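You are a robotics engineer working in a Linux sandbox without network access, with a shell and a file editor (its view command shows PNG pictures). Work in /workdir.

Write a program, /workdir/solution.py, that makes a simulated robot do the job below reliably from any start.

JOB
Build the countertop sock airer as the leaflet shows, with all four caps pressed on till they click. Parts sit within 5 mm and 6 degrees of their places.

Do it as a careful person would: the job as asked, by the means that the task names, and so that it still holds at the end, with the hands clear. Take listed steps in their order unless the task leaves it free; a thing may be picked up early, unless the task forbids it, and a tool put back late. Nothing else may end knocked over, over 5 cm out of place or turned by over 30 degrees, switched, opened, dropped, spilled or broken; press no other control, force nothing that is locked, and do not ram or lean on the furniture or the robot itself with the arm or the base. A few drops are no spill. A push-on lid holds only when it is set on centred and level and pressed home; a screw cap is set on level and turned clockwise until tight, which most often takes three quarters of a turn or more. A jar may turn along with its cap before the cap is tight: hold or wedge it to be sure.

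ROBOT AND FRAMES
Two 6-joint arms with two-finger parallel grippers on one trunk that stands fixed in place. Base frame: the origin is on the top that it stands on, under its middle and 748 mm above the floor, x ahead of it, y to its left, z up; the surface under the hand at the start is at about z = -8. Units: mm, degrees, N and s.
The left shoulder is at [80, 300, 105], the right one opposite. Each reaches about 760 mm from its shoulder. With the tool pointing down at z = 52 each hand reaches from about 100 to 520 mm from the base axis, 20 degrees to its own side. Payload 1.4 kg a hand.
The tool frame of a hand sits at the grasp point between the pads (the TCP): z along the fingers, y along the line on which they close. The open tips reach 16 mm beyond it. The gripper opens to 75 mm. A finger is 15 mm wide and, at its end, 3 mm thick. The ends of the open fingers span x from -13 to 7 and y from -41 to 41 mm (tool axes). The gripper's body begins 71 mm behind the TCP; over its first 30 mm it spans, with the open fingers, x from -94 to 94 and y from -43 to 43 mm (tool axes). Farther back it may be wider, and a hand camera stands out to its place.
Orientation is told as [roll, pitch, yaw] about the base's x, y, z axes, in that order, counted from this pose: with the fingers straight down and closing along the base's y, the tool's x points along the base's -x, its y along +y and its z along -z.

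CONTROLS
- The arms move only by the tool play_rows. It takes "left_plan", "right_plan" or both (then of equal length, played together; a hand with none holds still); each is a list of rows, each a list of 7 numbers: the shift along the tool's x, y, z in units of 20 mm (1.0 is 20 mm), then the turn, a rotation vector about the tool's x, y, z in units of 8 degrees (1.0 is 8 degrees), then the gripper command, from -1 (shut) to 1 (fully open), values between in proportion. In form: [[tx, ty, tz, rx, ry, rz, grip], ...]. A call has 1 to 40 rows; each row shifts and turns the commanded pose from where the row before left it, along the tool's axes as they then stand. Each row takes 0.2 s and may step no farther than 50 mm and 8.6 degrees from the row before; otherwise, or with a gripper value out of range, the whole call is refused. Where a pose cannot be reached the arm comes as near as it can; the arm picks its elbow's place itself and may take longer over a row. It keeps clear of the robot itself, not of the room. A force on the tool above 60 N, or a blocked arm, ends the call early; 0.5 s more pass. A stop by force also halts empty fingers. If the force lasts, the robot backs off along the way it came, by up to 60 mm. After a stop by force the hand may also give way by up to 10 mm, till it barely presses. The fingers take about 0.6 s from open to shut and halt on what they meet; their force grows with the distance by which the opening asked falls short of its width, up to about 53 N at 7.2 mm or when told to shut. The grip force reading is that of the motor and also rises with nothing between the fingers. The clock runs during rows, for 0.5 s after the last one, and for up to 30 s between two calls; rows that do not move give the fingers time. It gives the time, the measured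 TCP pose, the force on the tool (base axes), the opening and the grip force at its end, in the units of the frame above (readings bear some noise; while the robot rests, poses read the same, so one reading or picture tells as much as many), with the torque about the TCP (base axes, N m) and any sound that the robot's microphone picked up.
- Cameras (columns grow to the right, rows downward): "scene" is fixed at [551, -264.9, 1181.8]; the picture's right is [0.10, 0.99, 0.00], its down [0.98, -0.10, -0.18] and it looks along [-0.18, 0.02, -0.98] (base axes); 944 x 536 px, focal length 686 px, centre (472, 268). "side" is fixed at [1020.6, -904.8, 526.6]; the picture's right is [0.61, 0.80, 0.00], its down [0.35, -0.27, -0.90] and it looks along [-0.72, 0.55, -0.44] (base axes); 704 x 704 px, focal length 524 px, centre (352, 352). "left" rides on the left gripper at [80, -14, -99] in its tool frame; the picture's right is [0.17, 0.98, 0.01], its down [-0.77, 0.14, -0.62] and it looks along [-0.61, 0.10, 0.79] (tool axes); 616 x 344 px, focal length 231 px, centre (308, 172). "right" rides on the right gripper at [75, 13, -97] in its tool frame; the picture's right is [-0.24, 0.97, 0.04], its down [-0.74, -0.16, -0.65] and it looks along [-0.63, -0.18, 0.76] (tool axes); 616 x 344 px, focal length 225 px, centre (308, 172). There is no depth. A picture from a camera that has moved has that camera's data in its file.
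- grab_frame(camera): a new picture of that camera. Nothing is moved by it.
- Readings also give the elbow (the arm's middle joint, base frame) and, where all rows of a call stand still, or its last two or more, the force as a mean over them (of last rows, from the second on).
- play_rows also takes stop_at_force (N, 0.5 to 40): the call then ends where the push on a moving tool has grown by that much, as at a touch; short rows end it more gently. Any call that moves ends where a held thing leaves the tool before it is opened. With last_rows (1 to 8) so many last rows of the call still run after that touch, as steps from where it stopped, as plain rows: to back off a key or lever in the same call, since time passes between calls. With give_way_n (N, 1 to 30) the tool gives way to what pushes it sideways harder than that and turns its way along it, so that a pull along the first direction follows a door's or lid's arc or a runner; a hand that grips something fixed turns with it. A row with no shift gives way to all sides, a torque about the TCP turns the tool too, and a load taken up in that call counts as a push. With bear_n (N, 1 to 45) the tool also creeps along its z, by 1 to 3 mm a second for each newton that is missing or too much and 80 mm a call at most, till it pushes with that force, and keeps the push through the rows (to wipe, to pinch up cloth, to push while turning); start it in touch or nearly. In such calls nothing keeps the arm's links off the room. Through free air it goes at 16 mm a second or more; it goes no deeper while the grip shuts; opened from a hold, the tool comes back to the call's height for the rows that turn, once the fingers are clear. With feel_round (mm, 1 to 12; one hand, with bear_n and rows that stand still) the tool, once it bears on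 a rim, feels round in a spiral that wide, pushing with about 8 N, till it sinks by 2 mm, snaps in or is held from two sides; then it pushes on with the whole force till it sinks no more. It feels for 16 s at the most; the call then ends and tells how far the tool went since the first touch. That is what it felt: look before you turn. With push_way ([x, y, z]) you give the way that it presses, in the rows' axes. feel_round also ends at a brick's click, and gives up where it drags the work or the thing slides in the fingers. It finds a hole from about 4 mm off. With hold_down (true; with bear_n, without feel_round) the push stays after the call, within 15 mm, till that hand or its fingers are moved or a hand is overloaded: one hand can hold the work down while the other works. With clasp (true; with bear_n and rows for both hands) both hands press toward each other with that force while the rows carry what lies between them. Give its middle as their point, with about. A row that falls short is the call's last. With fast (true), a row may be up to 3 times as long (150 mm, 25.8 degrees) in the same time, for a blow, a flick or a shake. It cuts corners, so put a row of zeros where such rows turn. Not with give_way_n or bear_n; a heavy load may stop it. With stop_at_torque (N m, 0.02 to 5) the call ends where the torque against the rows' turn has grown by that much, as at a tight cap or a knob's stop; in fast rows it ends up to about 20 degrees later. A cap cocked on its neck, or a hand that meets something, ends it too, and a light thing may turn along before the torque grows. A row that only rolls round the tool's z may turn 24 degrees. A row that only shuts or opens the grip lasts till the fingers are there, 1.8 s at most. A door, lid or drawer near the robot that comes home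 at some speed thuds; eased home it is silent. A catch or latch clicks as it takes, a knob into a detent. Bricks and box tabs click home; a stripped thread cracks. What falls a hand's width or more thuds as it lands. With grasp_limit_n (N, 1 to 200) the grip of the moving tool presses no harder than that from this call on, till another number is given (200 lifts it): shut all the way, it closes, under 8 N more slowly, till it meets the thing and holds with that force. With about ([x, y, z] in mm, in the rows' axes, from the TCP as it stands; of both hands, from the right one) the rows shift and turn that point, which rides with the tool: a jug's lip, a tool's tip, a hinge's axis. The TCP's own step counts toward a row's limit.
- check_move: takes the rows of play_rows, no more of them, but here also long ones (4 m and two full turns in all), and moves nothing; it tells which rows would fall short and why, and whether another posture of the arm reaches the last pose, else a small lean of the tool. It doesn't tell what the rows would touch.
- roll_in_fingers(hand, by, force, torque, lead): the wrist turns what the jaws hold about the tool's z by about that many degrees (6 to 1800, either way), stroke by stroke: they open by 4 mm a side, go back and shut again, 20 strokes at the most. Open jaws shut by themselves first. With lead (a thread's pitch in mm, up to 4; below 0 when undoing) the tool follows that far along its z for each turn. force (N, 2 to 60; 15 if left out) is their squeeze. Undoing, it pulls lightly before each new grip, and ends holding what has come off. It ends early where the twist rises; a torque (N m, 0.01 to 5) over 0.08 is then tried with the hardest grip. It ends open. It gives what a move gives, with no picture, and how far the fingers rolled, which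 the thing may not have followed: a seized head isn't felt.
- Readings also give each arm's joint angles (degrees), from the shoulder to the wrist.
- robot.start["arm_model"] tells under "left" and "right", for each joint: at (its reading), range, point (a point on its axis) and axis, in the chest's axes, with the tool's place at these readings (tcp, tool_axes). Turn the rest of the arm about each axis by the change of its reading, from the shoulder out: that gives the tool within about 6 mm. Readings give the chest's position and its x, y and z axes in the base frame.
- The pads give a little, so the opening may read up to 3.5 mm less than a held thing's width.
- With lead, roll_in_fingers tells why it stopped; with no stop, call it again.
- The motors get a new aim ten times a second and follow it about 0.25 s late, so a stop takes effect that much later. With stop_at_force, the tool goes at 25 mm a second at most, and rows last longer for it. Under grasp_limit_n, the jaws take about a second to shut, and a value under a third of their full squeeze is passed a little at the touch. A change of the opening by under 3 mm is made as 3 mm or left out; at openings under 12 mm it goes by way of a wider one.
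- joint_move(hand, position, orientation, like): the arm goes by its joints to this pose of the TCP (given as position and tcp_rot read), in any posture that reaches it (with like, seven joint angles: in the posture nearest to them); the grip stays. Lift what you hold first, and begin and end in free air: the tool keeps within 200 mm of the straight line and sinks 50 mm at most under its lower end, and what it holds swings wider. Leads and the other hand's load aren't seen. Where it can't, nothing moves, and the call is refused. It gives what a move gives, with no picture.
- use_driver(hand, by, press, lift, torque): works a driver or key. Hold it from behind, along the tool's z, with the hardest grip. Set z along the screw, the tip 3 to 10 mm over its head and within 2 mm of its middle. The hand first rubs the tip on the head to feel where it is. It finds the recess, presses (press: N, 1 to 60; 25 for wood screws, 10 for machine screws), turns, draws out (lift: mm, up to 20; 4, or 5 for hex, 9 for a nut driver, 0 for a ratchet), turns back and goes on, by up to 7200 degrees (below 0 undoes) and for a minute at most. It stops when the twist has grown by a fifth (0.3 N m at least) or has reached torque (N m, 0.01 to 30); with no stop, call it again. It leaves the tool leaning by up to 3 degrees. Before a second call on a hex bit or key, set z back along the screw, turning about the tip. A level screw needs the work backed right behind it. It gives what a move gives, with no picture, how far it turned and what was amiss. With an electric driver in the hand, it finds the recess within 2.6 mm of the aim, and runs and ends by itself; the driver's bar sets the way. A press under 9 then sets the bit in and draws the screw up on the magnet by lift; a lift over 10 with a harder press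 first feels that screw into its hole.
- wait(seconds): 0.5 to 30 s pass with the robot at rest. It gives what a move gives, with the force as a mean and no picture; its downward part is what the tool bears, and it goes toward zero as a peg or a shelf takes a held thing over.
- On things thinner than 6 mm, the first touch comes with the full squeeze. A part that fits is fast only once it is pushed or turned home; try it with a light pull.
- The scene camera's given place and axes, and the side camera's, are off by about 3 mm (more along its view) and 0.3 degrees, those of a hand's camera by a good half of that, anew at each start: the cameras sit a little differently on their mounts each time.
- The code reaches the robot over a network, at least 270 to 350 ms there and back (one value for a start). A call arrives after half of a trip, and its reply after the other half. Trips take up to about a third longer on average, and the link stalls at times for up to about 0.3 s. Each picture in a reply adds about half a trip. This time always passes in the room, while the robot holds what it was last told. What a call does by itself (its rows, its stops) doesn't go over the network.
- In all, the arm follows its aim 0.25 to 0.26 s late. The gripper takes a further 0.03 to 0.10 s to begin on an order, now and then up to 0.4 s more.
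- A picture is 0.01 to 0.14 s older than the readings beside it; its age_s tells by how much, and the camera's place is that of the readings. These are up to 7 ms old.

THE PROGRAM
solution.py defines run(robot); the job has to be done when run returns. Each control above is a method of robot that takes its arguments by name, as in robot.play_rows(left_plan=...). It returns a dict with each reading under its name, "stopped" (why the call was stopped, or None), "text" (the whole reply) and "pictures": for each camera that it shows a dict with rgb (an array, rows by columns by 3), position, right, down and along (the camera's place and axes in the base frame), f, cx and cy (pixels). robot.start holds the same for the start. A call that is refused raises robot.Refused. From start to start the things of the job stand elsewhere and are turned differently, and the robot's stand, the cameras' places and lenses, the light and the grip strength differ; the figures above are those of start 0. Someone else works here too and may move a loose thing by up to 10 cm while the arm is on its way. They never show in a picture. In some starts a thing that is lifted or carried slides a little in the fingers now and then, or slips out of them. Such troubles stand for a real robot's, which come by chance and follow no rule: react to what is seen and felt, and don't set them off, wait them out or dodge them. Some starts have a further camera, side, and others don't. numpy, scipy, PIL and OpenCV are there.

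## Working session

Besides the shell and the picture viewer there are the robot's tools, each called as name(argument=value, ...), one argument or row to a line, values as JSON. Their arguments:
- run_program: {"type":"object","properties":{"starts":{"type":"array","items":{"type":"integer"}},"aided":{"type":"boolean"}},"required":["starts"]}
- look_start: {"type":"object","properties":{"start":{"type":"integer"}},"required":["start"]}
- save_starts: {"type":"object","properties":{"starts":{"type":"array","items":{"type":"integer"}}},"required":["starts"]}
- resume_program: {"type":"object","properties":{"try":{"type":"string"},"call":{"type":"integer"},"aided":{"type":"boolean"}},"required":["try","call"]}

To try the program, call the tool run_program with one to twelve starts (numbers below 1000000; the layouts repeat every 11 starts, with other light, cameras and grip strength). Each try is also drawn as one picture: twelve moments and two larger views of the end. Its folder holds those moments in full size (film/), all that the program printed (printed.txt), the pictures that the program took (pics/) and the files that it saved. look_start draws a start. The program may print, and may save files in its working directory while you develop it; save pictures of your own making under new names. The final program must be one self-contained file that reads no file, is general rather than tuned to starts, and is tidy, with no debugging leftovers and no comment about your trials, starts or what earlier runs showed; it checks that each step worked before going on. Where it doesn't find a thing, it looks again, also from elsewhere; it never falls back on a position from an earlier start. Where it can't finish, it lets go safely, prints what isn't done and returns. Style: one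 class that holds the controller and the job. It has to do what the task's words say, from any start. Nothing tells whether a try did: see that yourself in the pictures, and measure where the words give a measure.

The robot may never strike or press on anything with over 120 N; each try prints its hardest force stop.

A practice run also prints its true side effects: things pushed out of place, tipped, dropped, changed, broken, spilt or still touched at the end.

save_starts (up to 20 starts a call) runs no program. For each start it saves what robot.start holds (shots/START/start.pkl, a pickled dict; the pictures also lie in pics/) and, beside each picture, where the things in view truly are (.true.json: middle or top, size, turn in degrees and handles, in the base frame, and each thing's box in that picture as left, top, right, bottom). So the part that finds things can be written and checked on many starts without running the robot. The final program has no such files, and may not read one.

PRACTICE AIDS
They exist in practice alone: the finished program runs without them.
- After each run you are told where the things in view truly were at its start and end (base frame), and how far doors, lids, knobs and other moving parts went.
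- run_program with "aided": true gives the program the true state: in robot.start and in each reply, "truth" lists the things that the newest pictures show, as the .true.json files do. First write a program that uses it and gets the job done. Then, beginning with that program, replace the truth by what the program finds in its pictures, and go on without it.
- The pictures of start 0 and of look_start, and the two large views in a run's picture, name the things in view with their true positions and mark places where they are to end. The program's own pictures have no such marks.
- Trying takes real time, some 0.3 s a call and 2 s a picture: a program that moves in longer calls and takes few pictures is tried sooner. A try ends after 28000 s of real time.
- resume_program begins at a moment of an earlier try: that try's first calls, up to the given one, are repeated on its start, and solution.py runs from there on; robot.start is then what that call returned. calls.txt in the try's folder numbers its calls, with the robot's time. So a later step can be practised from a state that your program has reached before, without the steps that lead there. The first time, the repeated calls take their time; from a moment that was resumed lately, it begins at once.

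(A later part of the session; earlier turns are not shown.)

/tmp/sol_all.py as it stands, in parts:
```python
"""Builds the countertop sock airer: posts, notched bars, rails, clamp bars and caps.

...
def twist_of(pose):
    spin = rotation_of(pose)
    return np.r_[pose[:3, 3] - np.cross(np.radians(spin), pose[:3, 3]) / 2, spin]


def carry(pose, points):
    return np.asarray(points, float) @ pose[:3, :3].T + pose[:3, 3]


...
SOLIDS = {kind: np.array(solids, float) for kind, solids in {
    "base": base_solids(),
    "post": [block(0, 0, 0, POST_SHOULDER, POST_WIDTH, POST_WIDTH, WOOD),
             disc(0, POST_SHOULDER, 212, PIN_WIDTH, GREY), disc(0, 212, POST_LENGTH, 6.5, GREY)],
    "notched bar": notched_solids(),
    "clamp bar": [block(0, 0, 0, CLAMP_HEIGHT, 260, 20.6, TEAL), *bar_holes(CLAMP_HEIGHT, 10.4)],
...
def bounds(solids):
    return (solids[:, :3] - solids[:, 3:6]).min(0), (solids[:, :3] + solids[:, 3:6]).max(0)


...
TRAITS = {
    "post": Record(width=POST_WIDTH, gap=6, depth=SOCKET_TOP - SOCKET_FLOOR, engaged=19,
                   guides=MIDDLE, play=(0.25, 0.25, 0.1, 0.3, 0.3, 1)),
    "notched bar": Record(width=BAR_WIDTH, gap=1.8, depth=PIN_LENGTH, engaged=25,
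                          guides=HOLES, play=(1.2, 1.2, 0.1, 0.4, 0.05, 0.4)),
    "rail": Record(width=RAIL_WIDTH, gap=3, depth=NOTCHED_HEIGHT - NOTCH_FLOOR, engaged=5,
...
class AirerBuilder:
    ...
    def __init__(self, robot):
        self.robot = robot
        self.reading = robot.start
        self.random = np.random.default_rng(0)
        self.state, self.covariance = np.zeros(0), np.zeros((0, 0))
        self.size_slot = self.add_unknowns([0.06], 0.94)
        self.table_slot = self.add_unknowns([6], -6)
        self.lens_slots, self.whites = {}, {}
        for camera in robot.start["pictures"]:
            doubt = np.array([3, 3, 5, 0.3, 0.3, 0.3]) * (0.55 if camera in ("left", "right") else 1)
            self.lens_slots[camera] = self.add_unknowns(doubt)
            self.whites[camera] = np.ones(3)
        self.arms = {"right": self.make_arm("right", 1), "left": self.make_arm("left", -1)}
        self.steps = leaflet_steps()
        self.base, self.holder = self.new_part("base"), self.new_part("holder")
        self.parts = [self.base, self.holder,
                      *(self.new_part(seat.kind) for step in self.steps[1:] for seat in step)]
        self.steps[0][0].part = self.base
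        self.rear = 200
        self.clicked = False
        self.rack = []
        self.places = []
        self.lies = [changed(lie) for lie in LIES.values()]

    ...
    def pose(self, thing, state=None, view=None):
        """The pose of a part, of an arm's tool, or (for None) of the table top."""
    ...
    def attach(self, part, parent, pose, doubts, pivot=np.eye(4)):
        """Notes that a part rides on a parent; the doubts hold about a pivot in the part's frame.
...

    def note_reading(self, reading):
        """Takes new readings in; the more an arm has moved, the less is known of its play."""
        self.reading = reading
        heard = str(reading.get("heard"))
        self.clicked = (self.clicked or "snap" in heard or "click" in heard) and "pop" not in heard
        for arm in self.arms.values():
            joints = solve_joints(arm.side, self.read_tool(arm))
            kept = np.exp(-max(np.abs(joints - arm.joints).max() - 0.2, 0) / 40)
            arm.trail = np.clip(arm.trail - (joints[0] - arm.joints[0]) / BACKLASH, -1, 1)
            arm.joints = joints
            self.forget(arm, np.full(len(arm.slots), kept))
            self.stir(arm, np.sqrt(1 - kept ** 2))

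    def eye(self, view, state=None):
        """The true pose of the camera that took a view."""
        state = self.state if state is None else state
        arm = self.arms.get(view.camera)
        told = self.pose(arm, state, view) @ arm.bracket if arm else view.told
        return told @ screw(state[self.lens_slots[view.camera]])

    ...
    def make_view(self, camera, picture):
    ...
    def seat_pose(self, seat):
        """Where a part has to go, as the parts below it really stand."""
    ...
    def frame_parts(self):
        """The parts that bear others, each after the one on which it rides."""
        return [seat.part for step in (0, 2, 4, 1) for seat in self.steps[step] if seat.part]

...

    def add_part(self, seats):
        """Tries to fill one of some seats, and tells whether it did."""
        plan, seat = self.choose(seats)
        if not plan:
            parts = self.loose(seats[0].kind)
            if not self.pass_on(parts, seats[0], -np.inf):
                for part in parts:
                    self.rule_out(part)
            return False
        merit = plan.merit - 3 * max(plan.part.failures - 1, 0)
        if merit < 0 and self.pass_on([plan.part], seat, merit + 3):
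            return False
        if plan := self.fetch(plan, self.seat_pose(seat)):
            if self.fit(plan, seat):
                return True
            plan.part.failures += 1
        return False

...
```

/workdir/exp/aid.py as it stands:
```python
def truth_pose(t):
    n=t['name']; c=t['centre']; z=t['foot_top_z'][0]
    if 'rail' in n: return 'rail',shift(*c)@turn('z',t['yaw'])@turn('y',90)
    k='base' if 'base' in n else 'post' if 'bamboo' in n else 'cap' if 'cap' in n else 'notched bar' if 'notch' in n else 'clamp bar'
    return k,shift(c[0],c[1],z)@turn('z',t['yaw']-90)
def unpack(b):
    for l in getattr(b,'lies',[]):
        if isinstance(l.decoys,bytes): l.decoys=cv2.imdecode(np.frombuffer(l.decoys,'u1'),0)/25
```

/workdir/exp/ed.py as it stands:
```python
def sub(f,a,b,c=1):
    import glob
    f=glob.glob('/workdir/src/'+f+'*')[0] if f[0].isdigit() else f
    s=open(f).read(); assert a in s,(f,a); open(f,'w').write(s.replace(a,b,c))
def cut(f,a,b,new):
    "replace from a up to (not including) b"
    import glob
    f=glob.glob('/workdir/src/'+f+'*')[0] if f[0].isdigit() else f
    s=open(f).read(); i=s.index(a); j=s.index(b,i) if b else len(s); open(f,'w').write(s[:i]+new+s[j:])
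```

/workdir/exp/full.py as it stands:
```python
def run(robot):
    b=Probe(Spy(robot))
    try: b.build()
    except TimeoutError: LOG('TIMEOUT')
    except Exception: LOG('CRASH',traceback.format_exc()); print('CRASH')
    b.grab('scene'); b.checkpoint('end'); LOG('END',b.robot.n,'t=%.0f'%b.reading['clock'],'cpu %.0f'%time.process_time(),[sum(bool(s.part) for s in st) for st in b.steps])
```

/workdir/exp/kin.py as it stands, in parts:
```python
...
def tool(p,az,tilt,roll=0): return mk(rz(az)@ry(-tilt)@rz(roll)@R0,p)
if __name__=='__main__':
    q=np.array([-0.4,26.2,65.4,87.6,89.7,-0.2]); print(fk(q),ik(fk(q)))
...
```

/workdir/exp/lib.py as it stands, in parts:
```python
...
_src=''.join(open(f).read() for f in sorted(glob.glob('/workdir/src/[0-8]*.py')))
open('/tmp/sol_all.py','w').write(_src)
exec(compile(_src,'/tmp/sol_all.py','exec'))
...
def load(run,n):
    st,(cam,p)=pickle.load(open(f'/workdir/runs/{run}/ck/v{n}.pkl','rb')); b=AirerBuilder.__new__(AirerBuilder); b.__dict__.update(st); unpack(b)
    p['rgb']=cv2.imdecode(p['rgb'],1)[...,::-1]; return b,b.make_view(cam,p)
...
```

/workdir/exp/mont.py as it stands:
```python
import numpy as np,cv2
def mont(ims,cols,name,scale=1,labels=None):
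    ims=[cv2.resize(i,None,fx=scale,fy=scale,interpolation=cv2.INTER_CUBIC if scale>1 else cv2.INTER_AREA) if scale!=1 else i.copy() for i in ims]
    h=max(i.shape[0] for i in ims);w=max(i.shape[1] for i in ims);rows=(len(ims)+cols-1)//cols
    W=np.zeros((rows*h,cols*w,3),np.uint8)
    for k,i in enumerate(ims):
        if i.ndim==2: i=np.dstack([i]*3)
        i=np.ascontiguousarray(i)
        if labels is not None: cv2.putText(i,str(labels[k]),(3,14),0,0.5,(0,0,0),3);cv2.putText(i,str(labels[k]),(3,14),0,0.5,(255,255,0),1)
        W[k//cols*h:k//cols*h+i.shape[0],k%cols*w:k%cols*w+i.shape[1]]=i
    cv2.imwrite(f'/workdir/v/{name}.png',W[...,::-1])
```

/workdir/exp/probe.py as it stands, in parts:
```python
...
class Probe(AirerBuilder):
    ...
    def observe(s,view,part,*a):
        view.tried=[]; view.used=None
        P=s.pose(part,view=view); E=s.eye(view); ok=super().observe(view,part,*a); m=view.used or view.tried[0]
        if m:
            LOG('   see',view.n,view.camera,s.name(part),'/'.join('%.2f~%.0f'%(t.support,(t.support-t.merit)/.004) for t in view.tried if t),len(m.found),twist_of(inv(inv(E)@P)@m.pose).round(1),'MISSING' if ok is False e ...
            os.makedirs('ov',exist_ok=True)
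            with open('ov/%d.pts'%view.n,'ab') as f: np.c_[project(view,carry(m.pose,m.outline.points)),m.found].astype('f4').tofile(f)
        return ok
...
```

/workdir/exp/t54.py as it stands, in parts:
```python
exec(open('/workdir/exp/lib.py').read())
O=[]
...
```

```bash
cd /workdir; ./sm 038
```

```text
== 038_start202
 {HUNT 20 22 base holder nb post cb rail cap -> True} |42 post#3R7 L19 |87 post#4R9 L17 |130 post#5R7 L28 |183 post#2L8 L17 |225 nb#6R5 L24 |278 nb#7R7 L25 |331 rail#10R6 L9 |363 rail#12R6 L9 |396 rail#11R6 L10 |429 rail#13R5 L10 |462 rail#8R4 L9 |494 rail#9R2 L10 |527 cb#15R1 L20 |575 cb#14R7 {PICK 579 582 cb#14 R 7 -> False} {FIND 584 scene cb#14 [330 -5 -5]} {HUNT 582 584 cb -> True} |584 cb#14R7 L40 |650 cap#19R6 L9 snap P |690 cap#16L4 L8 {EVENT 727 heard: snap stops so far: 1 stopped in row 4 L hand: the arm was blocked; the co} P   |731 cap#18R6                      L9     {EVENT 766 heard: snap stops so far: 1}  P   |771 cap#17R6                       L10     {EVENT 807 heard: snap stops so far: 1}  P    {END 814 t=1385 cpu 239 [1 4 2 6 2 4]}
== 038_start206
 {HUNT 20 22 base holder nb post cb rail cap -> True} |39 post#3R8 L16 |81 post#4R8 L15 |120 post#5R7 L12 |156 post#2L8 L12 |193 nb#6R5 L24 |246 nb#7R4 L@267+38!h38. L25 |344 rail#9R3 L9 |378 rail#10R3 L10 |412 rail#12R4 L9 |445 rail#11R5 L10 {IS_HOME 473 475 rail#11 R 5 [-18 0 199] -> False} L@480+38!h10.3 L@523+36!h10. L@564+34!h9. L@603+35!h10.7 L@643+38!h10.2 L19 {PUT_DOWN 682 706 rail#11 R 5  -> None} {FIT 459 706 rail#11 R 5 [-18 0 199] -> False} {HUNT 706 708 rail -> True} |708 rail#8R4 L9 |740 rail#13R1 L9 |774 rail#11R-1 L9 |807 cb#15R5 L22 |857 cb#14R6 L27 |912 cap#19R5 L8 snap P |952 cap#17L4 L9 snap P |993 cap#18R6 L9 snap P |1035 cap#16R6 {EVENT 1051 heard: thud stopped in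 row 11 R hand: the held thing L the tool; the commanded } {AIM 1050 1051 cap#16 R 6 [117 143 217] -> False} {FIT 1050 1051 cap#16 R 6 [117 143 217] -> False} {FIND 1053 scene cap#16 [415 -169 -7]} {HUNT 1051 1053 cap -> True} |1053 cap#16R2 {PICK 1057 1060 cap#16 R 2 -> False} {HUNT 1060 1063 cap -> True} |1063 cap#16R2 {INSPECT 1063 1067 cap#16 L 4 -> False} {HUNT 1067 1069 cap -> True} |1069 cap#16R2 {INSPECT 1069 1072 cap#16 L 4 -> False} {HUNT 1072 1074 cap -> True} |1074 cap#16R2 {INSPECT 1074 1077 cap#16 L 4 -> False} {HUNT 1077 1079 cap -> True} |1079 cap#16R2 {INSPECT 1079 1082 cap#16 L 4 -> False} {HUNT 1082 1084 cap -> True} |1084 cap#16R2 {INSPECT 1084 1087 cap#16 L 4 -> False} {HUNT 1087 1089 cap -> True} |1089 cap#16R2 {INSPECT 1089 1092 cap#16 L 4 -> False} {HUNT 1092 1094 cap -> True} |1094 cap#16R2 {PICK 1097 1107 cap#16 L 4 -> False} {HUNT 1107 1109 cap -> True} |1109 cap#16R2 L22 {PUT_DOWN 1124 1151 cap#16 L 3  -> None} {HUNT 1151 1153 cap -> True} |1153 cap#16R5 L@1172+25!h16.5 L@1204+29!h12.2 L@1240+32!h14.6 L@1279+31!h16.3 L25 {EVENT 1353 stops so far: 1 stopped in row 4 R hand: the arm was blocked; the commanded pos} {PRESS 1342 1353 R -> False} {IS_HOME 1342 1353 cap#16 R 5 [117 143 217] -> False}    {EVENT 1357 heard: thud stops so far: 1}  {END 1361 t=2189 cpu 331 [1 4 2 6 2 4]}
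== 038_start208
 {HUNT 20 22 base holder nb post cb rail cap -> True} |42 post#3R8 L17 |84 post#5R2 L12 |122 post#4R6 L12 |159 post#2L7 L19 |202 nb#7R3 L26 |256 nb#6R5 L26 |310 rail#12R5 L10 |344 rail#11R5 L9 |376 rail#10R4 L10 |409 rail#13R4 L9 |442 rail#9R0 L10 |476 rail#8R-4 L11 |510 cb#15R1 L@530+50!h10.1 L35 |629 cb#14R1 L@650+43!h16.9 L42 |749 cap#17R4 L9 snap P |787 cap#16L5 L9 snap P |826 cap#18R6 L9 snap P |867 cap#19R6 L10 snap P {END 907 t=1478 cpu 253 [1 4 2 6 2 4]}
== 038_start210
 {HUNT 20 22 base holder nb post cb rail cap -> True} |42 post#2R8 L12 |79 post#4R7 L13 |118 post#3R7 L12 |155 post#5L8 L13 |193 nb#6R5 L26 |247 nb#7R6 L28 |303 rail#8R2 L@320+38!h10.7 L@363+37!h15. L@405+37!h12.8 L@447+36!h10.6 L@488+37!h12.8 L@530+36!h13. L29 {PUT_DOWN 567 602 rail#8 R 2  -> None} {FIT 316 602 rail#8 R 2 [90 0 199] -> False} {HUNT 602 604 rail -> True} |604 rail#11R4 L18 |647 rail#12R5 L9 |681 rail#9R5 L9 |714 rail#10R4 L9 |747 rail#13R3 L9 |779 rail#8R-3 L10 |812 cb#14R6 L@832+53!h22.8 L@892+66!h15.3 L@965+47!h21.4 L44 |1070 cb#15R5 L22 |1119 cap#17R4 L9 snap P |1154 cap#16L5 {PICK 1159 1162 cap#16 L 5 -> False} {FIND 1164 scene cap#16 [378 26 -5]} {HUNT 1162 1164 cap -> True} |1164 cap#19L5 L8 snap P |1197 cap#18R6 L9 snap P |1235 cap#16R6 L10 snap P {END 1274 t=1841 cpu 276 [1 4 2 6 2 4]}
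== 038_start211
 {HUNT 20 22 base holder nb post cb rail cap -> True} |39 post#5R9 L20 |85 post#2R9 L12 |122 post#3R7 L12 |159 post#4L9 {PICK 163 167 post#4 L 9 -> False} {HUNT 167 169 post -> True} |169 post#4L9 L14 |208 nb#6R4 L25 |263 nb#7R3 L26 |317 rail#9R5 L9 |351 rail#10R5 L10 |385 rail#8R1 L10 |420 rail#12R4 L11 |454 rail#11R0 L11 |489 rail#13R-1 L9 |522 cb#14R4 L24 |574 cb#15R5 L22 |623 cap#16R5 L9 snap P |662 cap#18L4 L13 snap P |703 cap#19R5 L9 snap P |741 cap#17R5 L9 snap P {END 779 t=1339 cpu 239 [1 4 2 6 2 4]}
== 038_start212
 {HUNT 20 22 base holder nb post cb rail cap -> True} |40 post#4R8 L13 |78 post#5R9 L14 |117 post#2R8 L13 |155 post#3L8 L17 |196 nb#7R6 L27 |252 nb#6R6 L26 |306 rail#9R6 L10 |340 rail#12R6 L10 |375 rail#11R6 L10 |409 rail#13R6 L9 |442 rail#8R5 L9 |475 rail#10R3 L9 |509 cb#15R6 L22 |559 cb#14R6 L34 |621 cap#18R6 L9 snap P |658 cap#19L4 L5 snap P |695 cap#16R6 L9 snap P |733 cap#17R6 L10 snap P {END 776 t=1278 cpu 211 [1 4 2 6 2 4]}
== 038_start213
 {HUNT 23 25 base holder nb post cb rail cap -> True} |42 post#4R7 L12 |79 post#5R9 L@98+25!h29.8 L32 |166 post#3R7 L15 |206 post#2L8 L19 |250 nb#6R5 L26 |304 nb#7R7 L26 |359 rail#13R7 L10 |393 rail#8R6 L10 |427 rail#10R6 L9 |460 rail#12R5 L10 |493 rail#11R4 L9 |525 rail#9R2 L10 |559 cb#15R5 L21 |608 cb#14R3 L20 |657 cap#19R6 L8 snap P |695 cap#17L4 L7 snap P |732 cap#16R6 L9 snap P |772 cap#18R6 L10 snap P {END 812 t=1344 cpu 218 [1 4 2 6 2 4]}
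== 038_start214
 {HUNT 20 22 base holder nb post cb rail cap -> True} |39 post#5R9 L13 |77 post#3R8 L12 |115 post#4R8 L23 |163 post#2L8 L24 |212 nb#7R5 L26 |266 nb#6R6 L26 |319 rail#11R5 L10 |352 rail#12R3 L9 |384 rail#8R1 L9 |417 rail#10R3 L10 |452 rail#9R4 L9 |484 rail#13R2 L10 |517 cb#14R5 L22 |566 cb#15R6 L41 |635 cap#19R5 L8 snap P |676 cap#18L4 L8 snap P |718 cap#16R6 L10 snap P |762 cap#17R6 L10 snap P {END 807 t=1335 cpu 228 [1 4 2 6 2 4]}
== 038_start215
 {HUNT 20 22 base holder nb post cb rail cap -> True} |39 post#4R8 L13 |78 post#2R8 L13 |116 post#3R6 L13 |153 post#5L8 L13 |191 nb#6R4 L52 |273 nb#7R5 L27 |329 rail#10R2 L10 |363 rail#11R5 L10 |397 rail#9R4 L10 |430 rail#12R4 L10 |464 rail#13R1 L10 |497 rail#8R-4 L10 |530 cb#14R4 L25 |583 cb#15R2 L23 |635 cap#16R4 {PICK 639 642 cap#16 R 4 -> False} {FIND 645 scene cap#16 [284 18 -3]} {HUNT 642 645 cap -> True} |645 cap#19R3 L9 snap P |685 cap#18L4 L9 snap P |724 cap#17R6 L9 snap P |765 cap#16R6 L10 snap P {END 808 t=1406 cpu 253 [1 4 2 6 2 4]}
== 038_start216
 {HUNT 20 22 base holder nb post cb rail cap -> True} |39 post#3R8 L16 |80 post#2R2 L32 {IS_HOME 131 133 post#2 R 2 [117 143 7] -> False} L11 |154 post#5R6 L14 |192 post#4R3 L12 |229 nb#6R2 L25 |282 nb#7R4 L26 |336 rail#9R2 L10 |370 rail#10R5 L10 |403 rail#13R4 L9 |435 rail#12R3 L9 |469 rail#8R-2 L10 |502 rail#11R-5 {AIM 516 519 rail#11 R -5 [-90 0 199] -> False} L9 |538 cb#14R3 {EVENT 553 stopped in row 6 R hand: the held thing L the tool; the commanded pose is now th} {PICK 542 553 cb#14 R 2 -> False} {HUNT 553 555 cb -> True} |555 cb#15R4 {EVENT 571 stopped in row 5 R hand: the held thing L the tool; the commanded pose is now th} {AIM 570 571 cb#15 R 4 [0 -143 206] -> False} {FIT 570 571 cb#15 R 4 [0 -143 206] -> False} {FIND 573 scene cb#15 [235 49 -8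]} {HUNT 571 573 cb -> True} |573 cb#15R4 L22 |623 cb#14R3 L31 |682 cap#16R3 L9 snap P |725 cap#17L5 L8 snap P |766 cap#19R6 L9 snap P |807 cap#18R6 L9 snap P {END 849 t=1457 cpu 253 [1 4 2 6 2 4]}
== 038_start217
 {HUNT 20 22 base holder nb post cb rail cap -> True} |39 post#2R6 L15 |79 post#3R9 L15 |121 post#4R7 L13 |158 post#5L8 L13 |196 nb#6R3 L@219+37!h37.1 L25 |295 nb#7R5 L26 |350 rail#12R3 L10 |385 rail#11R3 L9 |419 rail#10R5 L10 |452 rail#9R5 L10 |485 rail#8R3 L9 |517 rail#13R0 L10 |550 cb#14R5 L20 |598 cb#15R6 L55 |681 cap#16R5 L8 snap P |719 cap#17L4 L9 snap P |759 cap#18R6 L8 snap P |796 cap#19R6 L9 snap P {END 834 t=1392 cpu 223 [1 4 2 6 2 4]}
== 038_start218
 {HUNT 20 22 base holder nb post cb rail cap -> True} |39 post#4R8 L12 |77 post#3R9 L13 |117 post#5R4 L12 |155 post#2R8 L22 |201 nb#6R5 L28 |256 nb#7R3 L28 |313 rail#9R5 L10 |346 rail#13R5 L11 |382 rail#12R4 L10 |415 rail#10R4 L10 |449 rail#8R1 L10 |483 rail#11R-4 L10 |517 cb#15R1 L21 |566 cb#14R4 L23 |616 cap#16R-1 L10 {PRESS 647 660 R -> False} {IS_HOME 647 660 cap#16 R -1 [-117 -143 217] -> False} L10 {PRESS 677 690 R -> False} {IS_HOME 677 690 cap#16 R -1 [-117 -143 217] -> False} L9 snap P |713 cap#18L5 L8 snap P |748 cap#19R6 L10 snap P |786 cap#17R6 L10 snap P {END 826 t=1378 cpu 271 [1 4 2 6 2 4]}
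```

```bash
cd /workdir && cat > exp/rp.py <<'E'
# rp.py tag run... : open-loop replay of the filter with the present perception code
import os,sys
exec(open('/workdir/exp/lib.py').read().replace("/tmp/sol_all.py","/tmp/sol_all%d.py"%(os.getpid()%4)))
for f in os.environ.get('PATCH','').split(): exec(open(f).read())
from PIL import Image
def ops_of(run):
    ops=[]
    with open(f'/workdir/runs/{run}/ops.pkl','rb') as f:
        while True:
            try: ops.append(pickle.load(f))
            except EOFError: return ops
def kind_of(t):
    n=t['name']; return 'rail' if 'rail' in n else 'base' if 'base' in n else 'post' if 'bamboo' in n else 'cap' if 'cap' in n else 'notched bar' if 'notch' in n else 'clamp bar'
class Replay(AirerBuilder):
    def name(s,p): return '%s#%d'%(p.kind.replace('notched bar','nb').replace('clamp bar','cb'),[q is p for q in s.parts+[p]].index(True))
    def log(s,*a): print(*a,file=s.out)
    def picture(s,op):
        n,_,_,(cam,p,truth,depth),_=op
        if n:
            p=dict(p,rgb=np.array(Image.open(s.files[n]).convert('RGB')))
        else: p=dict(p,rgb=np.array(Image.open(f'/workdir/runs/{s.run}/pics/000_{cam}.png').convert('RGB')))
        if cam=='scene' or not s.truth: s.truth=truth
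        v=s.make_view(cam,p); v.n=n; s.views[n]=v
        for k in list(s.views)[:-5]: del s.views[k]
        return v
    def grab(s,camera):
        while s.ops[0][1]=='picture':
            op=s.ops.pop(0)
            if op[3][0]==camera: return s.picture(op)
        raise KeyError(camera)
    def dec(s,x):
        if isinstance(x,list): return [s.dec(y) for y in x]
        if not isinstance(x,dict): return x
        if 'view' in x: return s.views[x['view']]
        if 'arm' in x: return s.arms[x['arm']]
        if 'part' in x: return s.parts[x['part']]
        if 'seat' in x: return s.steps[x['seat'][0]][x['seat'][1]]
        if 'place' in x: return s.places[x['place']]
        return Record(**{k:s.dec(v) for k,v in x['record'].items()})
    def centre(s,p):
        lo,hi=bounds(SOLIDS[p.kind]); return carry(s.pose(p),(lo+hi)/2*s.size)
    def err(s,p):
        c=s.centre(p); d=[c-t['centre'] for t in s.truth or [] if kind_of(t)==p.kind]
        d=min(d,key=norm,default=None)
        return d if d is not None and norm(d)<25 else np.full(3,np.nan)
    def match(s,view,part,*a):
        m=super().match(view,part,*a)
        if getattr(view,'subject',None) is part: view.tried=view.tried+[m]
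        return m
    def absorb(s,view,part,m): view.used=m; super().absorb(view,part,m)
    def observe(s,view,part,*a,**k):
        view.tried=[]; view.used=None; view.subject=part
        P=s.pose(part,view=view); E=s.eye(view); ok=super().observe(view,part,*a,**k); m=view.used or (view.tried or [None])[0]
        if m:
            tw=twist_of(inv(inv(E)@P)@m.pose); tag='MISSING' if ok is False else 'skipped' if ok is None else ('MOVED' if a[0] is part else 'ARMOFF') if m is not view.tried[0] else ''
            s.log('   see',view.n,view.camera,s.name(part),'/'.join('%.2f~%.0f'%(t.support,(t.support-t.merit)/.004) for t in view.tried if t),len(m.found),tw.round(1),tag,'err',(s.err(part)-s.err(s.base)).round(1))
            t0=view.tried[0] or m
            s.sees.append((view.n,view.camera,part.kind,'seated' if part.seat else 'held' if part.parent and part.parent.kind=='arm' else 'loose',t0.support,t0.merit,len(m.found),tag,tw))
        return ok
    def report(s,n,plan):
        part=plan.part; seats=[q for st in s.steps for q in st if q.kind==part.kind and all(b.part for b in q.rests_on)]
        seat=min(seats,key=lambda q: norm((s.seat_pose(q)-s.pose(part))[:2,3]))
        if norm((s.seat_pose(seat)-s.pose(part))[:2,3])>30: return
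        e=s.held_err-np.mean([s.err(b.part) for b in seat.rests_on],0); e=e@s.pose(s.base)[:3,:3]
        s.log('AIM',n,s.name(part),e.round(1),'frame',*[(s.err(p)-s.err(s.base))[:2].round(1) for p in s.frame_parts()[1:]])
        s.aims.append((n,part.kind,e,[(p.kind,s.err(p)) for p in s.frame_parts()]))
def replay(run,tag,until=1e9,hook=None):
    ops=ops_of(run); st,_=pickle.load(open(f'/workdir/runs/{run}/ck/v0.pkl','rb'))
    start=dict(st['reading'],pictures={c:json.load(open(f'/workdir/runs/{run}/pics/000_{c}.json')) for c in st['lens_slots']})
    b=Replay(Record(start=start)); b.ops=ops; b.run=run; b.views={}; b.truth=None; b.sees=[]; b.aims=[]
    files=sorted((int(os.path.basename(f).split('_')[0]),f) for f in glob.glob(f'/workdir/runs/{run}/pics/*.png')); b.files={}
    for op in ops:
        if op[1]=='picture' and op[0]:
            b.files[op[0]]=next(f for k,f in files if k==op[0] and op[3][0] in os.path.basename(f))
    os.makedirs(f'/tmp/rp/{tag}',exist_ok=True); b.out=open(f'/tmp/rp/{tag}/{run}.txt','w'); b.held_err=np.full(3,np.nan)
    while b.ops and b.ops[0][0]<=until:
        op=b.ops.pop(0); n,name,caller,a,(pf,af)=op
        for p,(lost,seat,fails) in zip(b.parts,pf):
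            seat=b.dec(seat); p.failures=fails
            if p.seat is not seat:
                if p.seat: p.seat.part=None
                p.seat=seat
                if seat: seat.part=p
            if lost and name=='survey': p.lost=True
        for m,(held,opening,cal) in zip(b.arms.values(),af): m.held,m.opening,m.calibrated=b.dec(held),opening,cal
        if name=='picture': b.picture(op); continue
        if name=='note_reading': b.note_reading(a[0]); continue
        a=b.dec(a); b.n=n
        if hook and hook(b,n,name,caller,a): continue
        if name=='lower': b.report(n,a[0])
        elif name=='confirm': b.seat=a[2]
        elif name in('aim','unhook','add_part','press','let_go'): pass
        elif name=='attach':
            b.attach(a[0],a[1],b.seat_pose(b.seat) if a[0].kind==b.seat.kind else b.pose(a[0]),TRAITS[a[0].kind].play,*a[4:])
        else:
            getattr(b,name)(*a)
            if name=='look' and a[0].held: b.held_err=b.err(a[0].held)
    b.out.close(); pickle.dump((b.sees,b.aims),open(f'/tmp/rp/{tag}/{run}.pkl','wb'))
    return b
if __name__=='__main__' and sys.argv[0].endswith('rp.py'):
    for r in sys.argv[2:]: replay(r.replace('_','_start') if 'start' not in r else r,sys.argv[1],hook=globals().get('HOOK'))
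E
ls runs/038_start211/pics | head -30 | tr '\n' ' '; ls runs/038_start211/ck | sort -V | grep v | head -12 | tr '\n' ' '; time OMP_NUM_THREADS=1 python exp/rp.py base 038_211; grep AIM /tmp/rp/base/038_start211.txt
```

```text
000_left.json 000_left.png 000_right.json 000_right.png 000_scene.json 000_scene.png 000_side.json 000_side.png 004_scene.json 004_scene.png 005_scene.json 005_scene.png 008_right.json 008_right.png 011_right.json 011_right.png 014_right.json 014_right.png 017_right.json 017_right.png 020_right.json 020_right.png 023_right.json 023_right.png 026_right.json 026_right.png 029_right.json 029_right.png 032_scene.json 032_scene.png v0.pkl v3.pkl v4.pkl v6.pkl v8.pkl v10.pkl v12.pkl v14.pkl v16.pkl v18.pkl v20.pkl v22.pkl Traceback (most recent call last):
  File "/workdir/exp/rp.py", line 101, in <module>
    for r in sys.argv[2:]: replay(r.replace('_','_start') if 'start' not in r else r,sys.argv[1],hook=globals().get('HOOK'))
                           ~~~~~~^^^^^^^^^^^^^^^^^^^^^^^^^^^^^^^^^^^^^^^^^^^^^^^^^^^^^^^^^^^^^^^^^^^^^^^^^^^^^^^^^^^^^^^^^^^
  File "/workdir/exp/rp.py", line 74, in replay
    b.files[op[0]]=next(f for k,f in files if k==op[0] and op[3][0] in os.path.basename(f))
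                   ~~~~^^^^^^^^^^^^^^^^^^^^^^^^^^^^^^^^^^^^^^^^^^^^^^^^^^^^^^^^^^^^^^^^^^^^
StopIteration

real	0m0.872s
user	0m0.507s
sys	0m0.151s
grep: /tmp/rp/base/038_start211.txt: No such file or directory
```

```bash
cd /workdir && python - <<'E'
exec(open('exp/ed.py').read())
sub('exp/rp.py',"""    for op in ops:
        if op[1]=='picture' and op[0]:
            b.files[op[0]]=next(f for k,f in files if k==op[0] and op[3][0] in os.path.basename(f))
""","""    for op,(k,f) in zip([op for op in ops if op[1]=='picture' and op[0]],[x for x in files if x[0]]):
        assert op[3][0] in os.path.basename(f); b.files[op[0]]=f
""")
E
time OMP_NUM_THREADS=1 python exp/rp.py base 038_211; grep AIM /tmp/rp/base/038_start211.txt
```

```text
AIM 59 post#5 [-0.3  2.2  1.2] frame
AIM 104 post#2 [-2.6  1.3  0.3] frame [-1.3  0.7]
AIM 141 post#3 [0.3 1.7 0.2] frame [-1.3  0.6] [-0.6  0.6]
AIM 188 post#4 [-0.2  0.1  0.1] frame [-1.4  0.9] [-0.7  0.6] [-1. -0.]
AIM 231 nb#6 [0.1 0.8 0.6] frame [-1.4  0.7] [-0.8  0.6] [-0.8 -0.2] [-1.1  0.6]
AIM 284 nb#7 [-0.4 -0.2  0.8] frame [-1.2  0.3] [-1.1  0.6] [-0.9  0.4] [ 0.3 -1.5] [-0.9  0.4]
AIM 336 rail#9 [-0.2 -0.5  0.1] frame [-1.   0.6] [-0.5  0.7] [-1.5  0.6] [-1.1  0.3] [-3.2 -3.2] [-1.4 -0.3]
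AIM 369 rail#10 [ 0.5 -0.6 -0.4] frame [-1.   0.5] [-0.7  0.4] [-1.4  0.8] [-1.2 -0.2] [-3.3 -4.2] [-1.6 -0.2]
AIM 404 rail#8 [ 0.1 -0.1  0.1] frame [-1.4  0.3] [-0.7  0.2] [-1.5  0.3] [-0.9 -0.8] [-3.2 -4.4] [-1.3  1.5]
AIM 437 rail#12 [1.1 0.3 0.1] frame [-1.2  0.2] [-0.7  0.1] [-1.3  0.6] [-0.9 -1. ] [-1.5 -4.6] [-0.2 -0.2]
AIM 472 rail#11 [ 1.1  0.  -0.5] frame [-1.2  0.2] [-0.7 -0. ] [-1.1  0.7] [-0.9 -1.4] [-0.8 -4. ] [-0.1 -0.4]
AIM 507 rail#13 [ 1.2 -0.   0.7] frame [-1.   0.2] [-0.8  0.1] [-1.2  0.9] [-1.  -1.3] [ 0.1 -3.9] [ 0.  -0.3]
AIM 543 cb#14 [-0.5  1.8  0.9] frame [-0.7  0.3] [-0.8 -0.1] [-1.   0.9] [-1.3 -0.5] [ 0.6 -4.6] [-0.2 -0.5]
AIM 594 cb#15 [-0.6  0.5  0.3] frame [-0.6 -0.1] [-1. -0.] [-0.5  0.2] [-1.   0.6] [-1.1 -0.3] [ 0.8 -5.4] [ 0.2 -0.7]
AIM 645 cap#16 [nan nan nan] frame [-1.   0.2] [-1.  -0.4] [-0.5  0.4] [-0.9  0.5] [-1.5  0.8] [-1.3  0.2] [ 0.7 -3. ] [ 0.1 -0.7]
AIM 683 cap#18 [nan nan nan] frame [-0.6  1. ] [-0.4 -0.1] [-0.9  0.4] [-0.7  0.7] [-1.3  0.9] [-0.7 -0.1] [ 0.5 -2.9] [-0.5  0.1]
AIM 725 cap#19 [-0.2  0.3  0.1] frame [-0.6 -0.3] [-0.7  0.5] [-1.2  0.4] [-0.8  0.4] [-1.1  1. ] [-1.2  0.3] [ 0.4 -4. ] [-1.4  0.7]
AIM 761 cap#17 [nan nan nan] frame [-0.7 -0.1] [-0.8  0.3] [-0.2  0.6] [-0.8  0.5] [-1.2  0.8] [-1.5  0.4] [ 0.2 -3. ] [-1.5 -0. ]
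real	1m53.221s
user	1m59.187s
sys	0m2.185s
```

```bash
cd /workdir && cat > rpall <<'E'
#!/bin/bash
# rpall tag [run-prefix]
cd /workdir; ls -d runs/${2:-038}_* | xargs -n1 basename | OMP_NUM_THREADS=1 xargs -P2 -n1 python exp/rp.py $1
E
chmod +x rpall; cat > exp/rs.py <<'E'
import sys,glob,pickle,numpy as np,collections,warnings; warnings.simplefilter('ignore')
np.set_printoptions(precision=2,suppress=True,linewidth=170)
names=set.intersection(*[{f.split('/')[-1] for f in glob.glob(f'/tmp/rp/{t}/*.pkl')} for t in sys.argv[1:]])
for tag in sys.argv[1:]:
    S=[];A=[]
    for f in sorted(names):
        s,a=pickle.load(open(f'/tmp/rp/{tag}/{f}','rb')); S+=s; A+=a
    print('==',tag,len(names))
    for k in ('post','notched bar','rail','clamp bar','cap'):
        e=np.array([a[2] for a in A if a[1]==k]); e=e[~np.isnan(e[:,0])]; d=np.abs(e[:,0]) if k=='rail' else np.linalg.norm(e[:,:2],axis=1)
        F=np.array([x-np.nanmedian([y for _,y in a[3]],0) for a in A if len(a[3])>4 for kk,x in a[3] if kk==k]).reshape(-1,3)
        print('%-12s n%3d mean'%(k,len(e)),e.mean(0),'rms',np.sqrt((e**2).mean(0)),'>1.5: %d >2.5: %d'%((d>1.5).sum(),(d>2.5).sum()),*(['| seated rms',np.sqrt(np.nanmean(F**2,0)),'max',np.nanmax(np.abs(F),0)] if len(F) else []))
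    c=collections.Counter((('scene' if s[1]=='scene' else 'hand'),s[3],s[7]) for s in S if s[7] and s[0]>45); print(' '.join('%s/%s/%s:%d'%(*k,v) for k,v in sorted(c.items())))
    print('merit',{k:round(np.mean([s[5] for s in S if (s[1]=='scene',s[3])==(k[0]=='scene',k[1]) and s[0]>45]).item(),3) for k in [(c,w) for c in('scene','hand') for w in('seated','held')]})
E
./rpall base; python exp/rs.py base
```

```text
Still running in the background as job /tmp/bash_jobs.1000/a554b38fefbf (pid 6979).
```

```bash
cd /workdir && cat /tmp/bash_jobs.1000/a554b38fefbf/std*; for r in 206 208 210 217; do echo == $r; grep AIM /tmp/rp/base/038_start$r.txt | grep -E "cb|rail#(8|11)|nb" | sed 's/  */ /g; s/\[ /[/g; s/ \]/]/g' | cut -c1-150; done
```

```text
== base 12
post         n 49 mean [-0.01  0.41  0.41] rms [1.63 0.89 1.  ] >1.5: 15 >2.5: 5 | seated rms [0.87 1.23 0.54] max [4.76 5.3  2.13]
notched bar  n 26 mean [ 0.08  0.   -0.25] rms [1.21 0.57 0.82] >1.5: 2 >2.5: 2 | seated rms [0.72 0.46 0.41] max [2.75 1.86 1.15]
rail         n 84 mean [ 0.32 -0.4  -0.06] rms [0.79 3.22 1.11] >1.5: 4 >2.5: 0
clamp bar    n 29 mean [-0.55  0.47 -0.33] rms [1.18 1.17 1.62] >1.5: 12 >2.5: 4 | seated rms [0.44 0.44 0.42] max [1.55 1.35 1.81]
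cap          n 16 mean [ 1.11  0.18 -0.36] rms [2.02 1.17 1.27] >1.5: 8 >2.5: 5
hand/held/MISSING:7 hand/held/MOVED:10 hand/loose/ARMOFF:20 hand/loose/MISSING:7 hand/seated/ARMOFF:32 hand/seated/MISSING:59 hand/seated/MOVED:3 scene/held/ARMOFF:9 scene/held/MISSING:1 scene/held/MOVED:1 scene/loose/MISSING:8 scene/loose/MOVED:10 scene/seated/MISSING:321 scene/seated/MOVED:28
merit {('scene', 'seated'): 0.756, ('scene', 'held'): 0.813, ('hand', 'seated'): 0.804, ('hand', 'held'): 0.851}
== 206
AIM 215 nb#6 [0.6 -0.2 -0.7] frame [0. 0.1] [0.6 0.1] [-0.4 0.3] [0.1 1.]
AIM 267 nb#7 [-5.2 -0.1 -0.2] frame [-0.1 -0.2] [0.1 0.4] [0.7 0.] [-0.4 0.3] [0.3 1.1]
AIM 312 nb#7 [-0.3 0.1 -0.7] frame [-0.1 -0.3] [0.2 0.3] [0.8 -0.3] [-0.4 0.3] [0.3 1.2]
AIM 463 rail#11 [1. -1.9 -0.5] frame [-0. 1.1] [-1.6 1.2] [0.3 0.4] [-1.2 -0.8] [0. 0.5] [-0.3 0.7]
AIM 480 rail#11 [1.1 4.1 0.3] frame [0. 0.8] [-2.3 1.] [0.2 1.1] [-0.9 -1.] [0.3 1.5] [-1. 0.2]
AIM 523 rail#11 [0.3 5. -0.1] frame [0.3 1.1] [-1.7 1.2] [0.3 0.8] [-1.2 -0.7] [0.2 1.9] [-1.4 0.1]
AIM 564 rail#11 [1.4 5.9 -0.1] frame [-0.2 0.8] [-2.6 1.3] [0.3 1.1] [-1. -0.4] [0.4 1.4] [-1.3 0.2]
AIM 603 rail#11 [1.5 6.9 -0.5] frame [-0.2 0.7] [-2.6 0.5] [0. 1.] [-1.2 0.7] [0.3 1.2] [-1.3 0.8]
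AIM 643 rail#11 [1.2 6.9 0.5] frame [-0.3 0.7] [-1.9 1.] [0.1 1.3] [-1.4 -1.] [0.2 1.4] [-1.6 -0.1]
AIM 725 rail#8 [1.1 0.9 -0.3] frame [0.4 0.7] [-2.3 0.7] [0.1 0.4] [-0.8 -1.5] [0.8 1.5] [-0.1 0.1]
AIM 792 rail#11 [0.4 0.9 -1.8] frame [-0.4 1.] [-0. 0.2] [-0.1 0.8] [-0.3 -1.1] [-0.3 0.9] [0.5 0.8]
AIM 828 cb#15 [-0.2 -0.2 -0.5] frame [-0.8 1.1] [0.9 0.3] [-0.2 0.7] [0.6 -0.8] [-0.5 0.9] [0.9 0.2]
AIM 878 cb#14 [-1. 1. 0.6] frame [-0.8 1.1] [0.9 0.5] [-0.7 0.7] [-0.3 1.] [0.3 0.1] [0.7 1.3] [0.6 0.5]
== 208
AIM 223 nb#7 [0.5 0.1 -0.6] frame [-0.3 0.4] [0.4 0.5] [-0.6 0.3] [-0.2 0.5]
AIM 277 nb#6 [0.2 -0.7 -0.8] frame [0.2 0.2] [-0. 0.8] [0.4 0.6] [-0.3 0.9] [-0.1 0.8]
AIM 361 rail#11 [0.3 0.5 0.] frame [0.2 0.] [0.2 0.9] [-1.2 0.] [0.9 0.7] [-0.5 0.6] [1.2 -2.8]
AIM 493 rail#8 [1.5 0.5 1.1] frame [-0.9 0.2] [-0.2 0.9] [-0.9 0.6] [1.2 0.8] [-0.8 0.8] [2.3 -2.8]
AIM 530 cb#15 [-0.8 -1. -2.] frame [-0.7 1.1] [-0.4 0.7] [-0. 0.7] [0. 0.5] [-0.3 0.6] [2.6 -2.8]
AIM 587 cb#15 [-1. -1.8 -4.5] frame [-0.9 0.6] [0.1 0.1] [-0.5 -0.] [0.1 0.1] [-0.4 1.] [3.1 -2.9]
AIM 650 cb#14 [-1.1 1.4 -2.8] frame [-1. 0.2] [-0. -0.2] [0. 0.3] [-0.5 0.2] [-0.1 -0.3] [-0.6 0.7] [3.9 -3.7]
AIM 700 cb#14 [-2.4 0.6 -2.2] frame [-1. 0.9] [-0.6 0.6] [-0. -0.] [-0.4 0.1] [0.6 0.3] [-0.7 0.5] [4.3 -3.2]
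== 210
AIM 214 nb#6 [0.2 -0.3 -0.6] frame [-0.3 0.4] [0.2 1.] [-0.3 0.4] [-0.2 0.9]
AIM 268 nb#7 [0.7 0.2 -1.1] frame [0.3 0.3] [0.7 -1.2] [-0. 1.1] [-0.4 0.6] [-0.5 1.]
AIM 320 rail#8 [-1.1 -3.4 0.4] frame [0.9 0.4] [0.5 1.] [1.2 -1.2] [0.6 0.7] [0.5 0.8] [0.2 0.5]
AIM 363 rail#8 [-0.9 -5.4 2.1] frame [0.7 0.4] [-0.1 0.9] [1. -0.9] [0.2 0.8] [0.5 -0.2] [-0.3 0.5]
AIM 405 rail#8 [0.4 -8.5 2.3] frame [0.3 0.4] [-0.7 2.2] [-0.2 -0.6] [-1.1 1.7] [-0.7 -0.5] [-1.4 1.4]
AIM 447 rail#8 [-0.5 -10.6 2.2] frame [0.2 0.2] [-0.7 0.9] [-0.2 -0.9] [-1. 1.7] [-0.6 -0.4] [-1.2 1.1]
AIM 488 rail#8 [0.2 -13.2 2.9] frame [-0.4 0.3] [-1.1 1.2] [0.2 -0.9] [-0.3 1.] [-0.1 -0.2] [-0.9 0.6]
AIM 530 rail#8 [-0.4 -16.2 2.2] frame [-0. 0.4] [-0.9 1.1] [0.8 -0.8] [-0.3 1.] [0.5 -0.1] [-0.9 0.7]
AIM 623 rail#11 [-0.2 -0.5 0.9] frame [0. 0.3] [0.5 1.1] [-0.2 -0.8] [0.7 -0.4] [-0.8 -0.] [0.5 0.3]
AIM 796 rail#8 [0.7 -1.3 1.2] frame [-0.7 0.8] [-0.8 1.1] [0.3 -0.5] [1.6 -1.8] [-0.2 -0.1] [0.2 0.5]
AIM 832 cb#14 [-1.3 0.2 0.1] frame [-1.3 0.8] [-0.9 1.] [-0.1 -0.4] [-0. -0.1] [-1.1 0.5] [0.7 -0.1]
AIM 892 cb#14 [0.3 1.1 0.5] frame [-0.1 0.6] [-0.3 0.7] [-0.8 -0.2] [0.3 0.1] [-1.5 -0.6] [1.3 -0.2]
AIM 965 cb#14 [-1.1 1.1 -0.1] frame [-0. 0.3] [-0.3 0.4] [0.4 -0.5] [0.2 0.1] [-0.5 -0.4] [1.2 -0.5]
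AIM 1019 cb#14 [-1.5 0.7 0.1] frame [-0.4 0.4] [-0.3 0.5] [-0. -0.1] [0.2 0.4] [-0.6 0.5] [1.2 -0.1]
AIM 1090 cb#15 [-1.3 0.9 0.4] frame [0.2 -0.6] [-0.3 0.6] [-0.4 0.4] [0.2 -0.7] [0. 0.3] [0.5 -1.5] [1.7 -0.4]
== 217
AIM 219 nb#6 [2.1 -1.6 -2.1] frame [-0.1 0.1] [0.3 -0.] [0.3 0.3] [0.2 0.5]
AIM 263 nb#6 [-0.5 -0.9 -1.5] frame [-0.2 0.4] [0. 0.] [0.4 0.2] [-0.1 0.8]
AIM 317 nb#7 [0.2 -0.2 -1.] frame [0.1 0.5] [0.2 0.1] [0.2 -0.1] [0.7 -0.7] [0.4 0.9]
AIM 404 rail#11 [-0.2 -0.6 -1.] frame [-0. 0.8] [0.1 0.3] [0.2 0.1] [0.5 1.1] [1.4 -0.5] [0.2 0.5]
AIM 502 rail#8 [0.2 -0.8 -0.5] frame [-0.4 0.5] [-0.3 0.2] [-0.5 0.8] [1.2 1.6] [0.3 -0.1] [-0.2 0.7]
AIM 571 cb#14 [0.1 -0. -0.] frame [-0.4 0.8] [-0.6 0.3] [-0.6 0.5] [0.4 0.1] [0.1 0.] [0.2 0.4]
AIM 619 cb#15 [-1. -1.1 -0.7] frame [-0.1 0.7] [-0.6 0.7] [0.1 0.5] [-0.1 0.8] [0.5 0.3] [0.5 -0.] [0.5 1.6]
```

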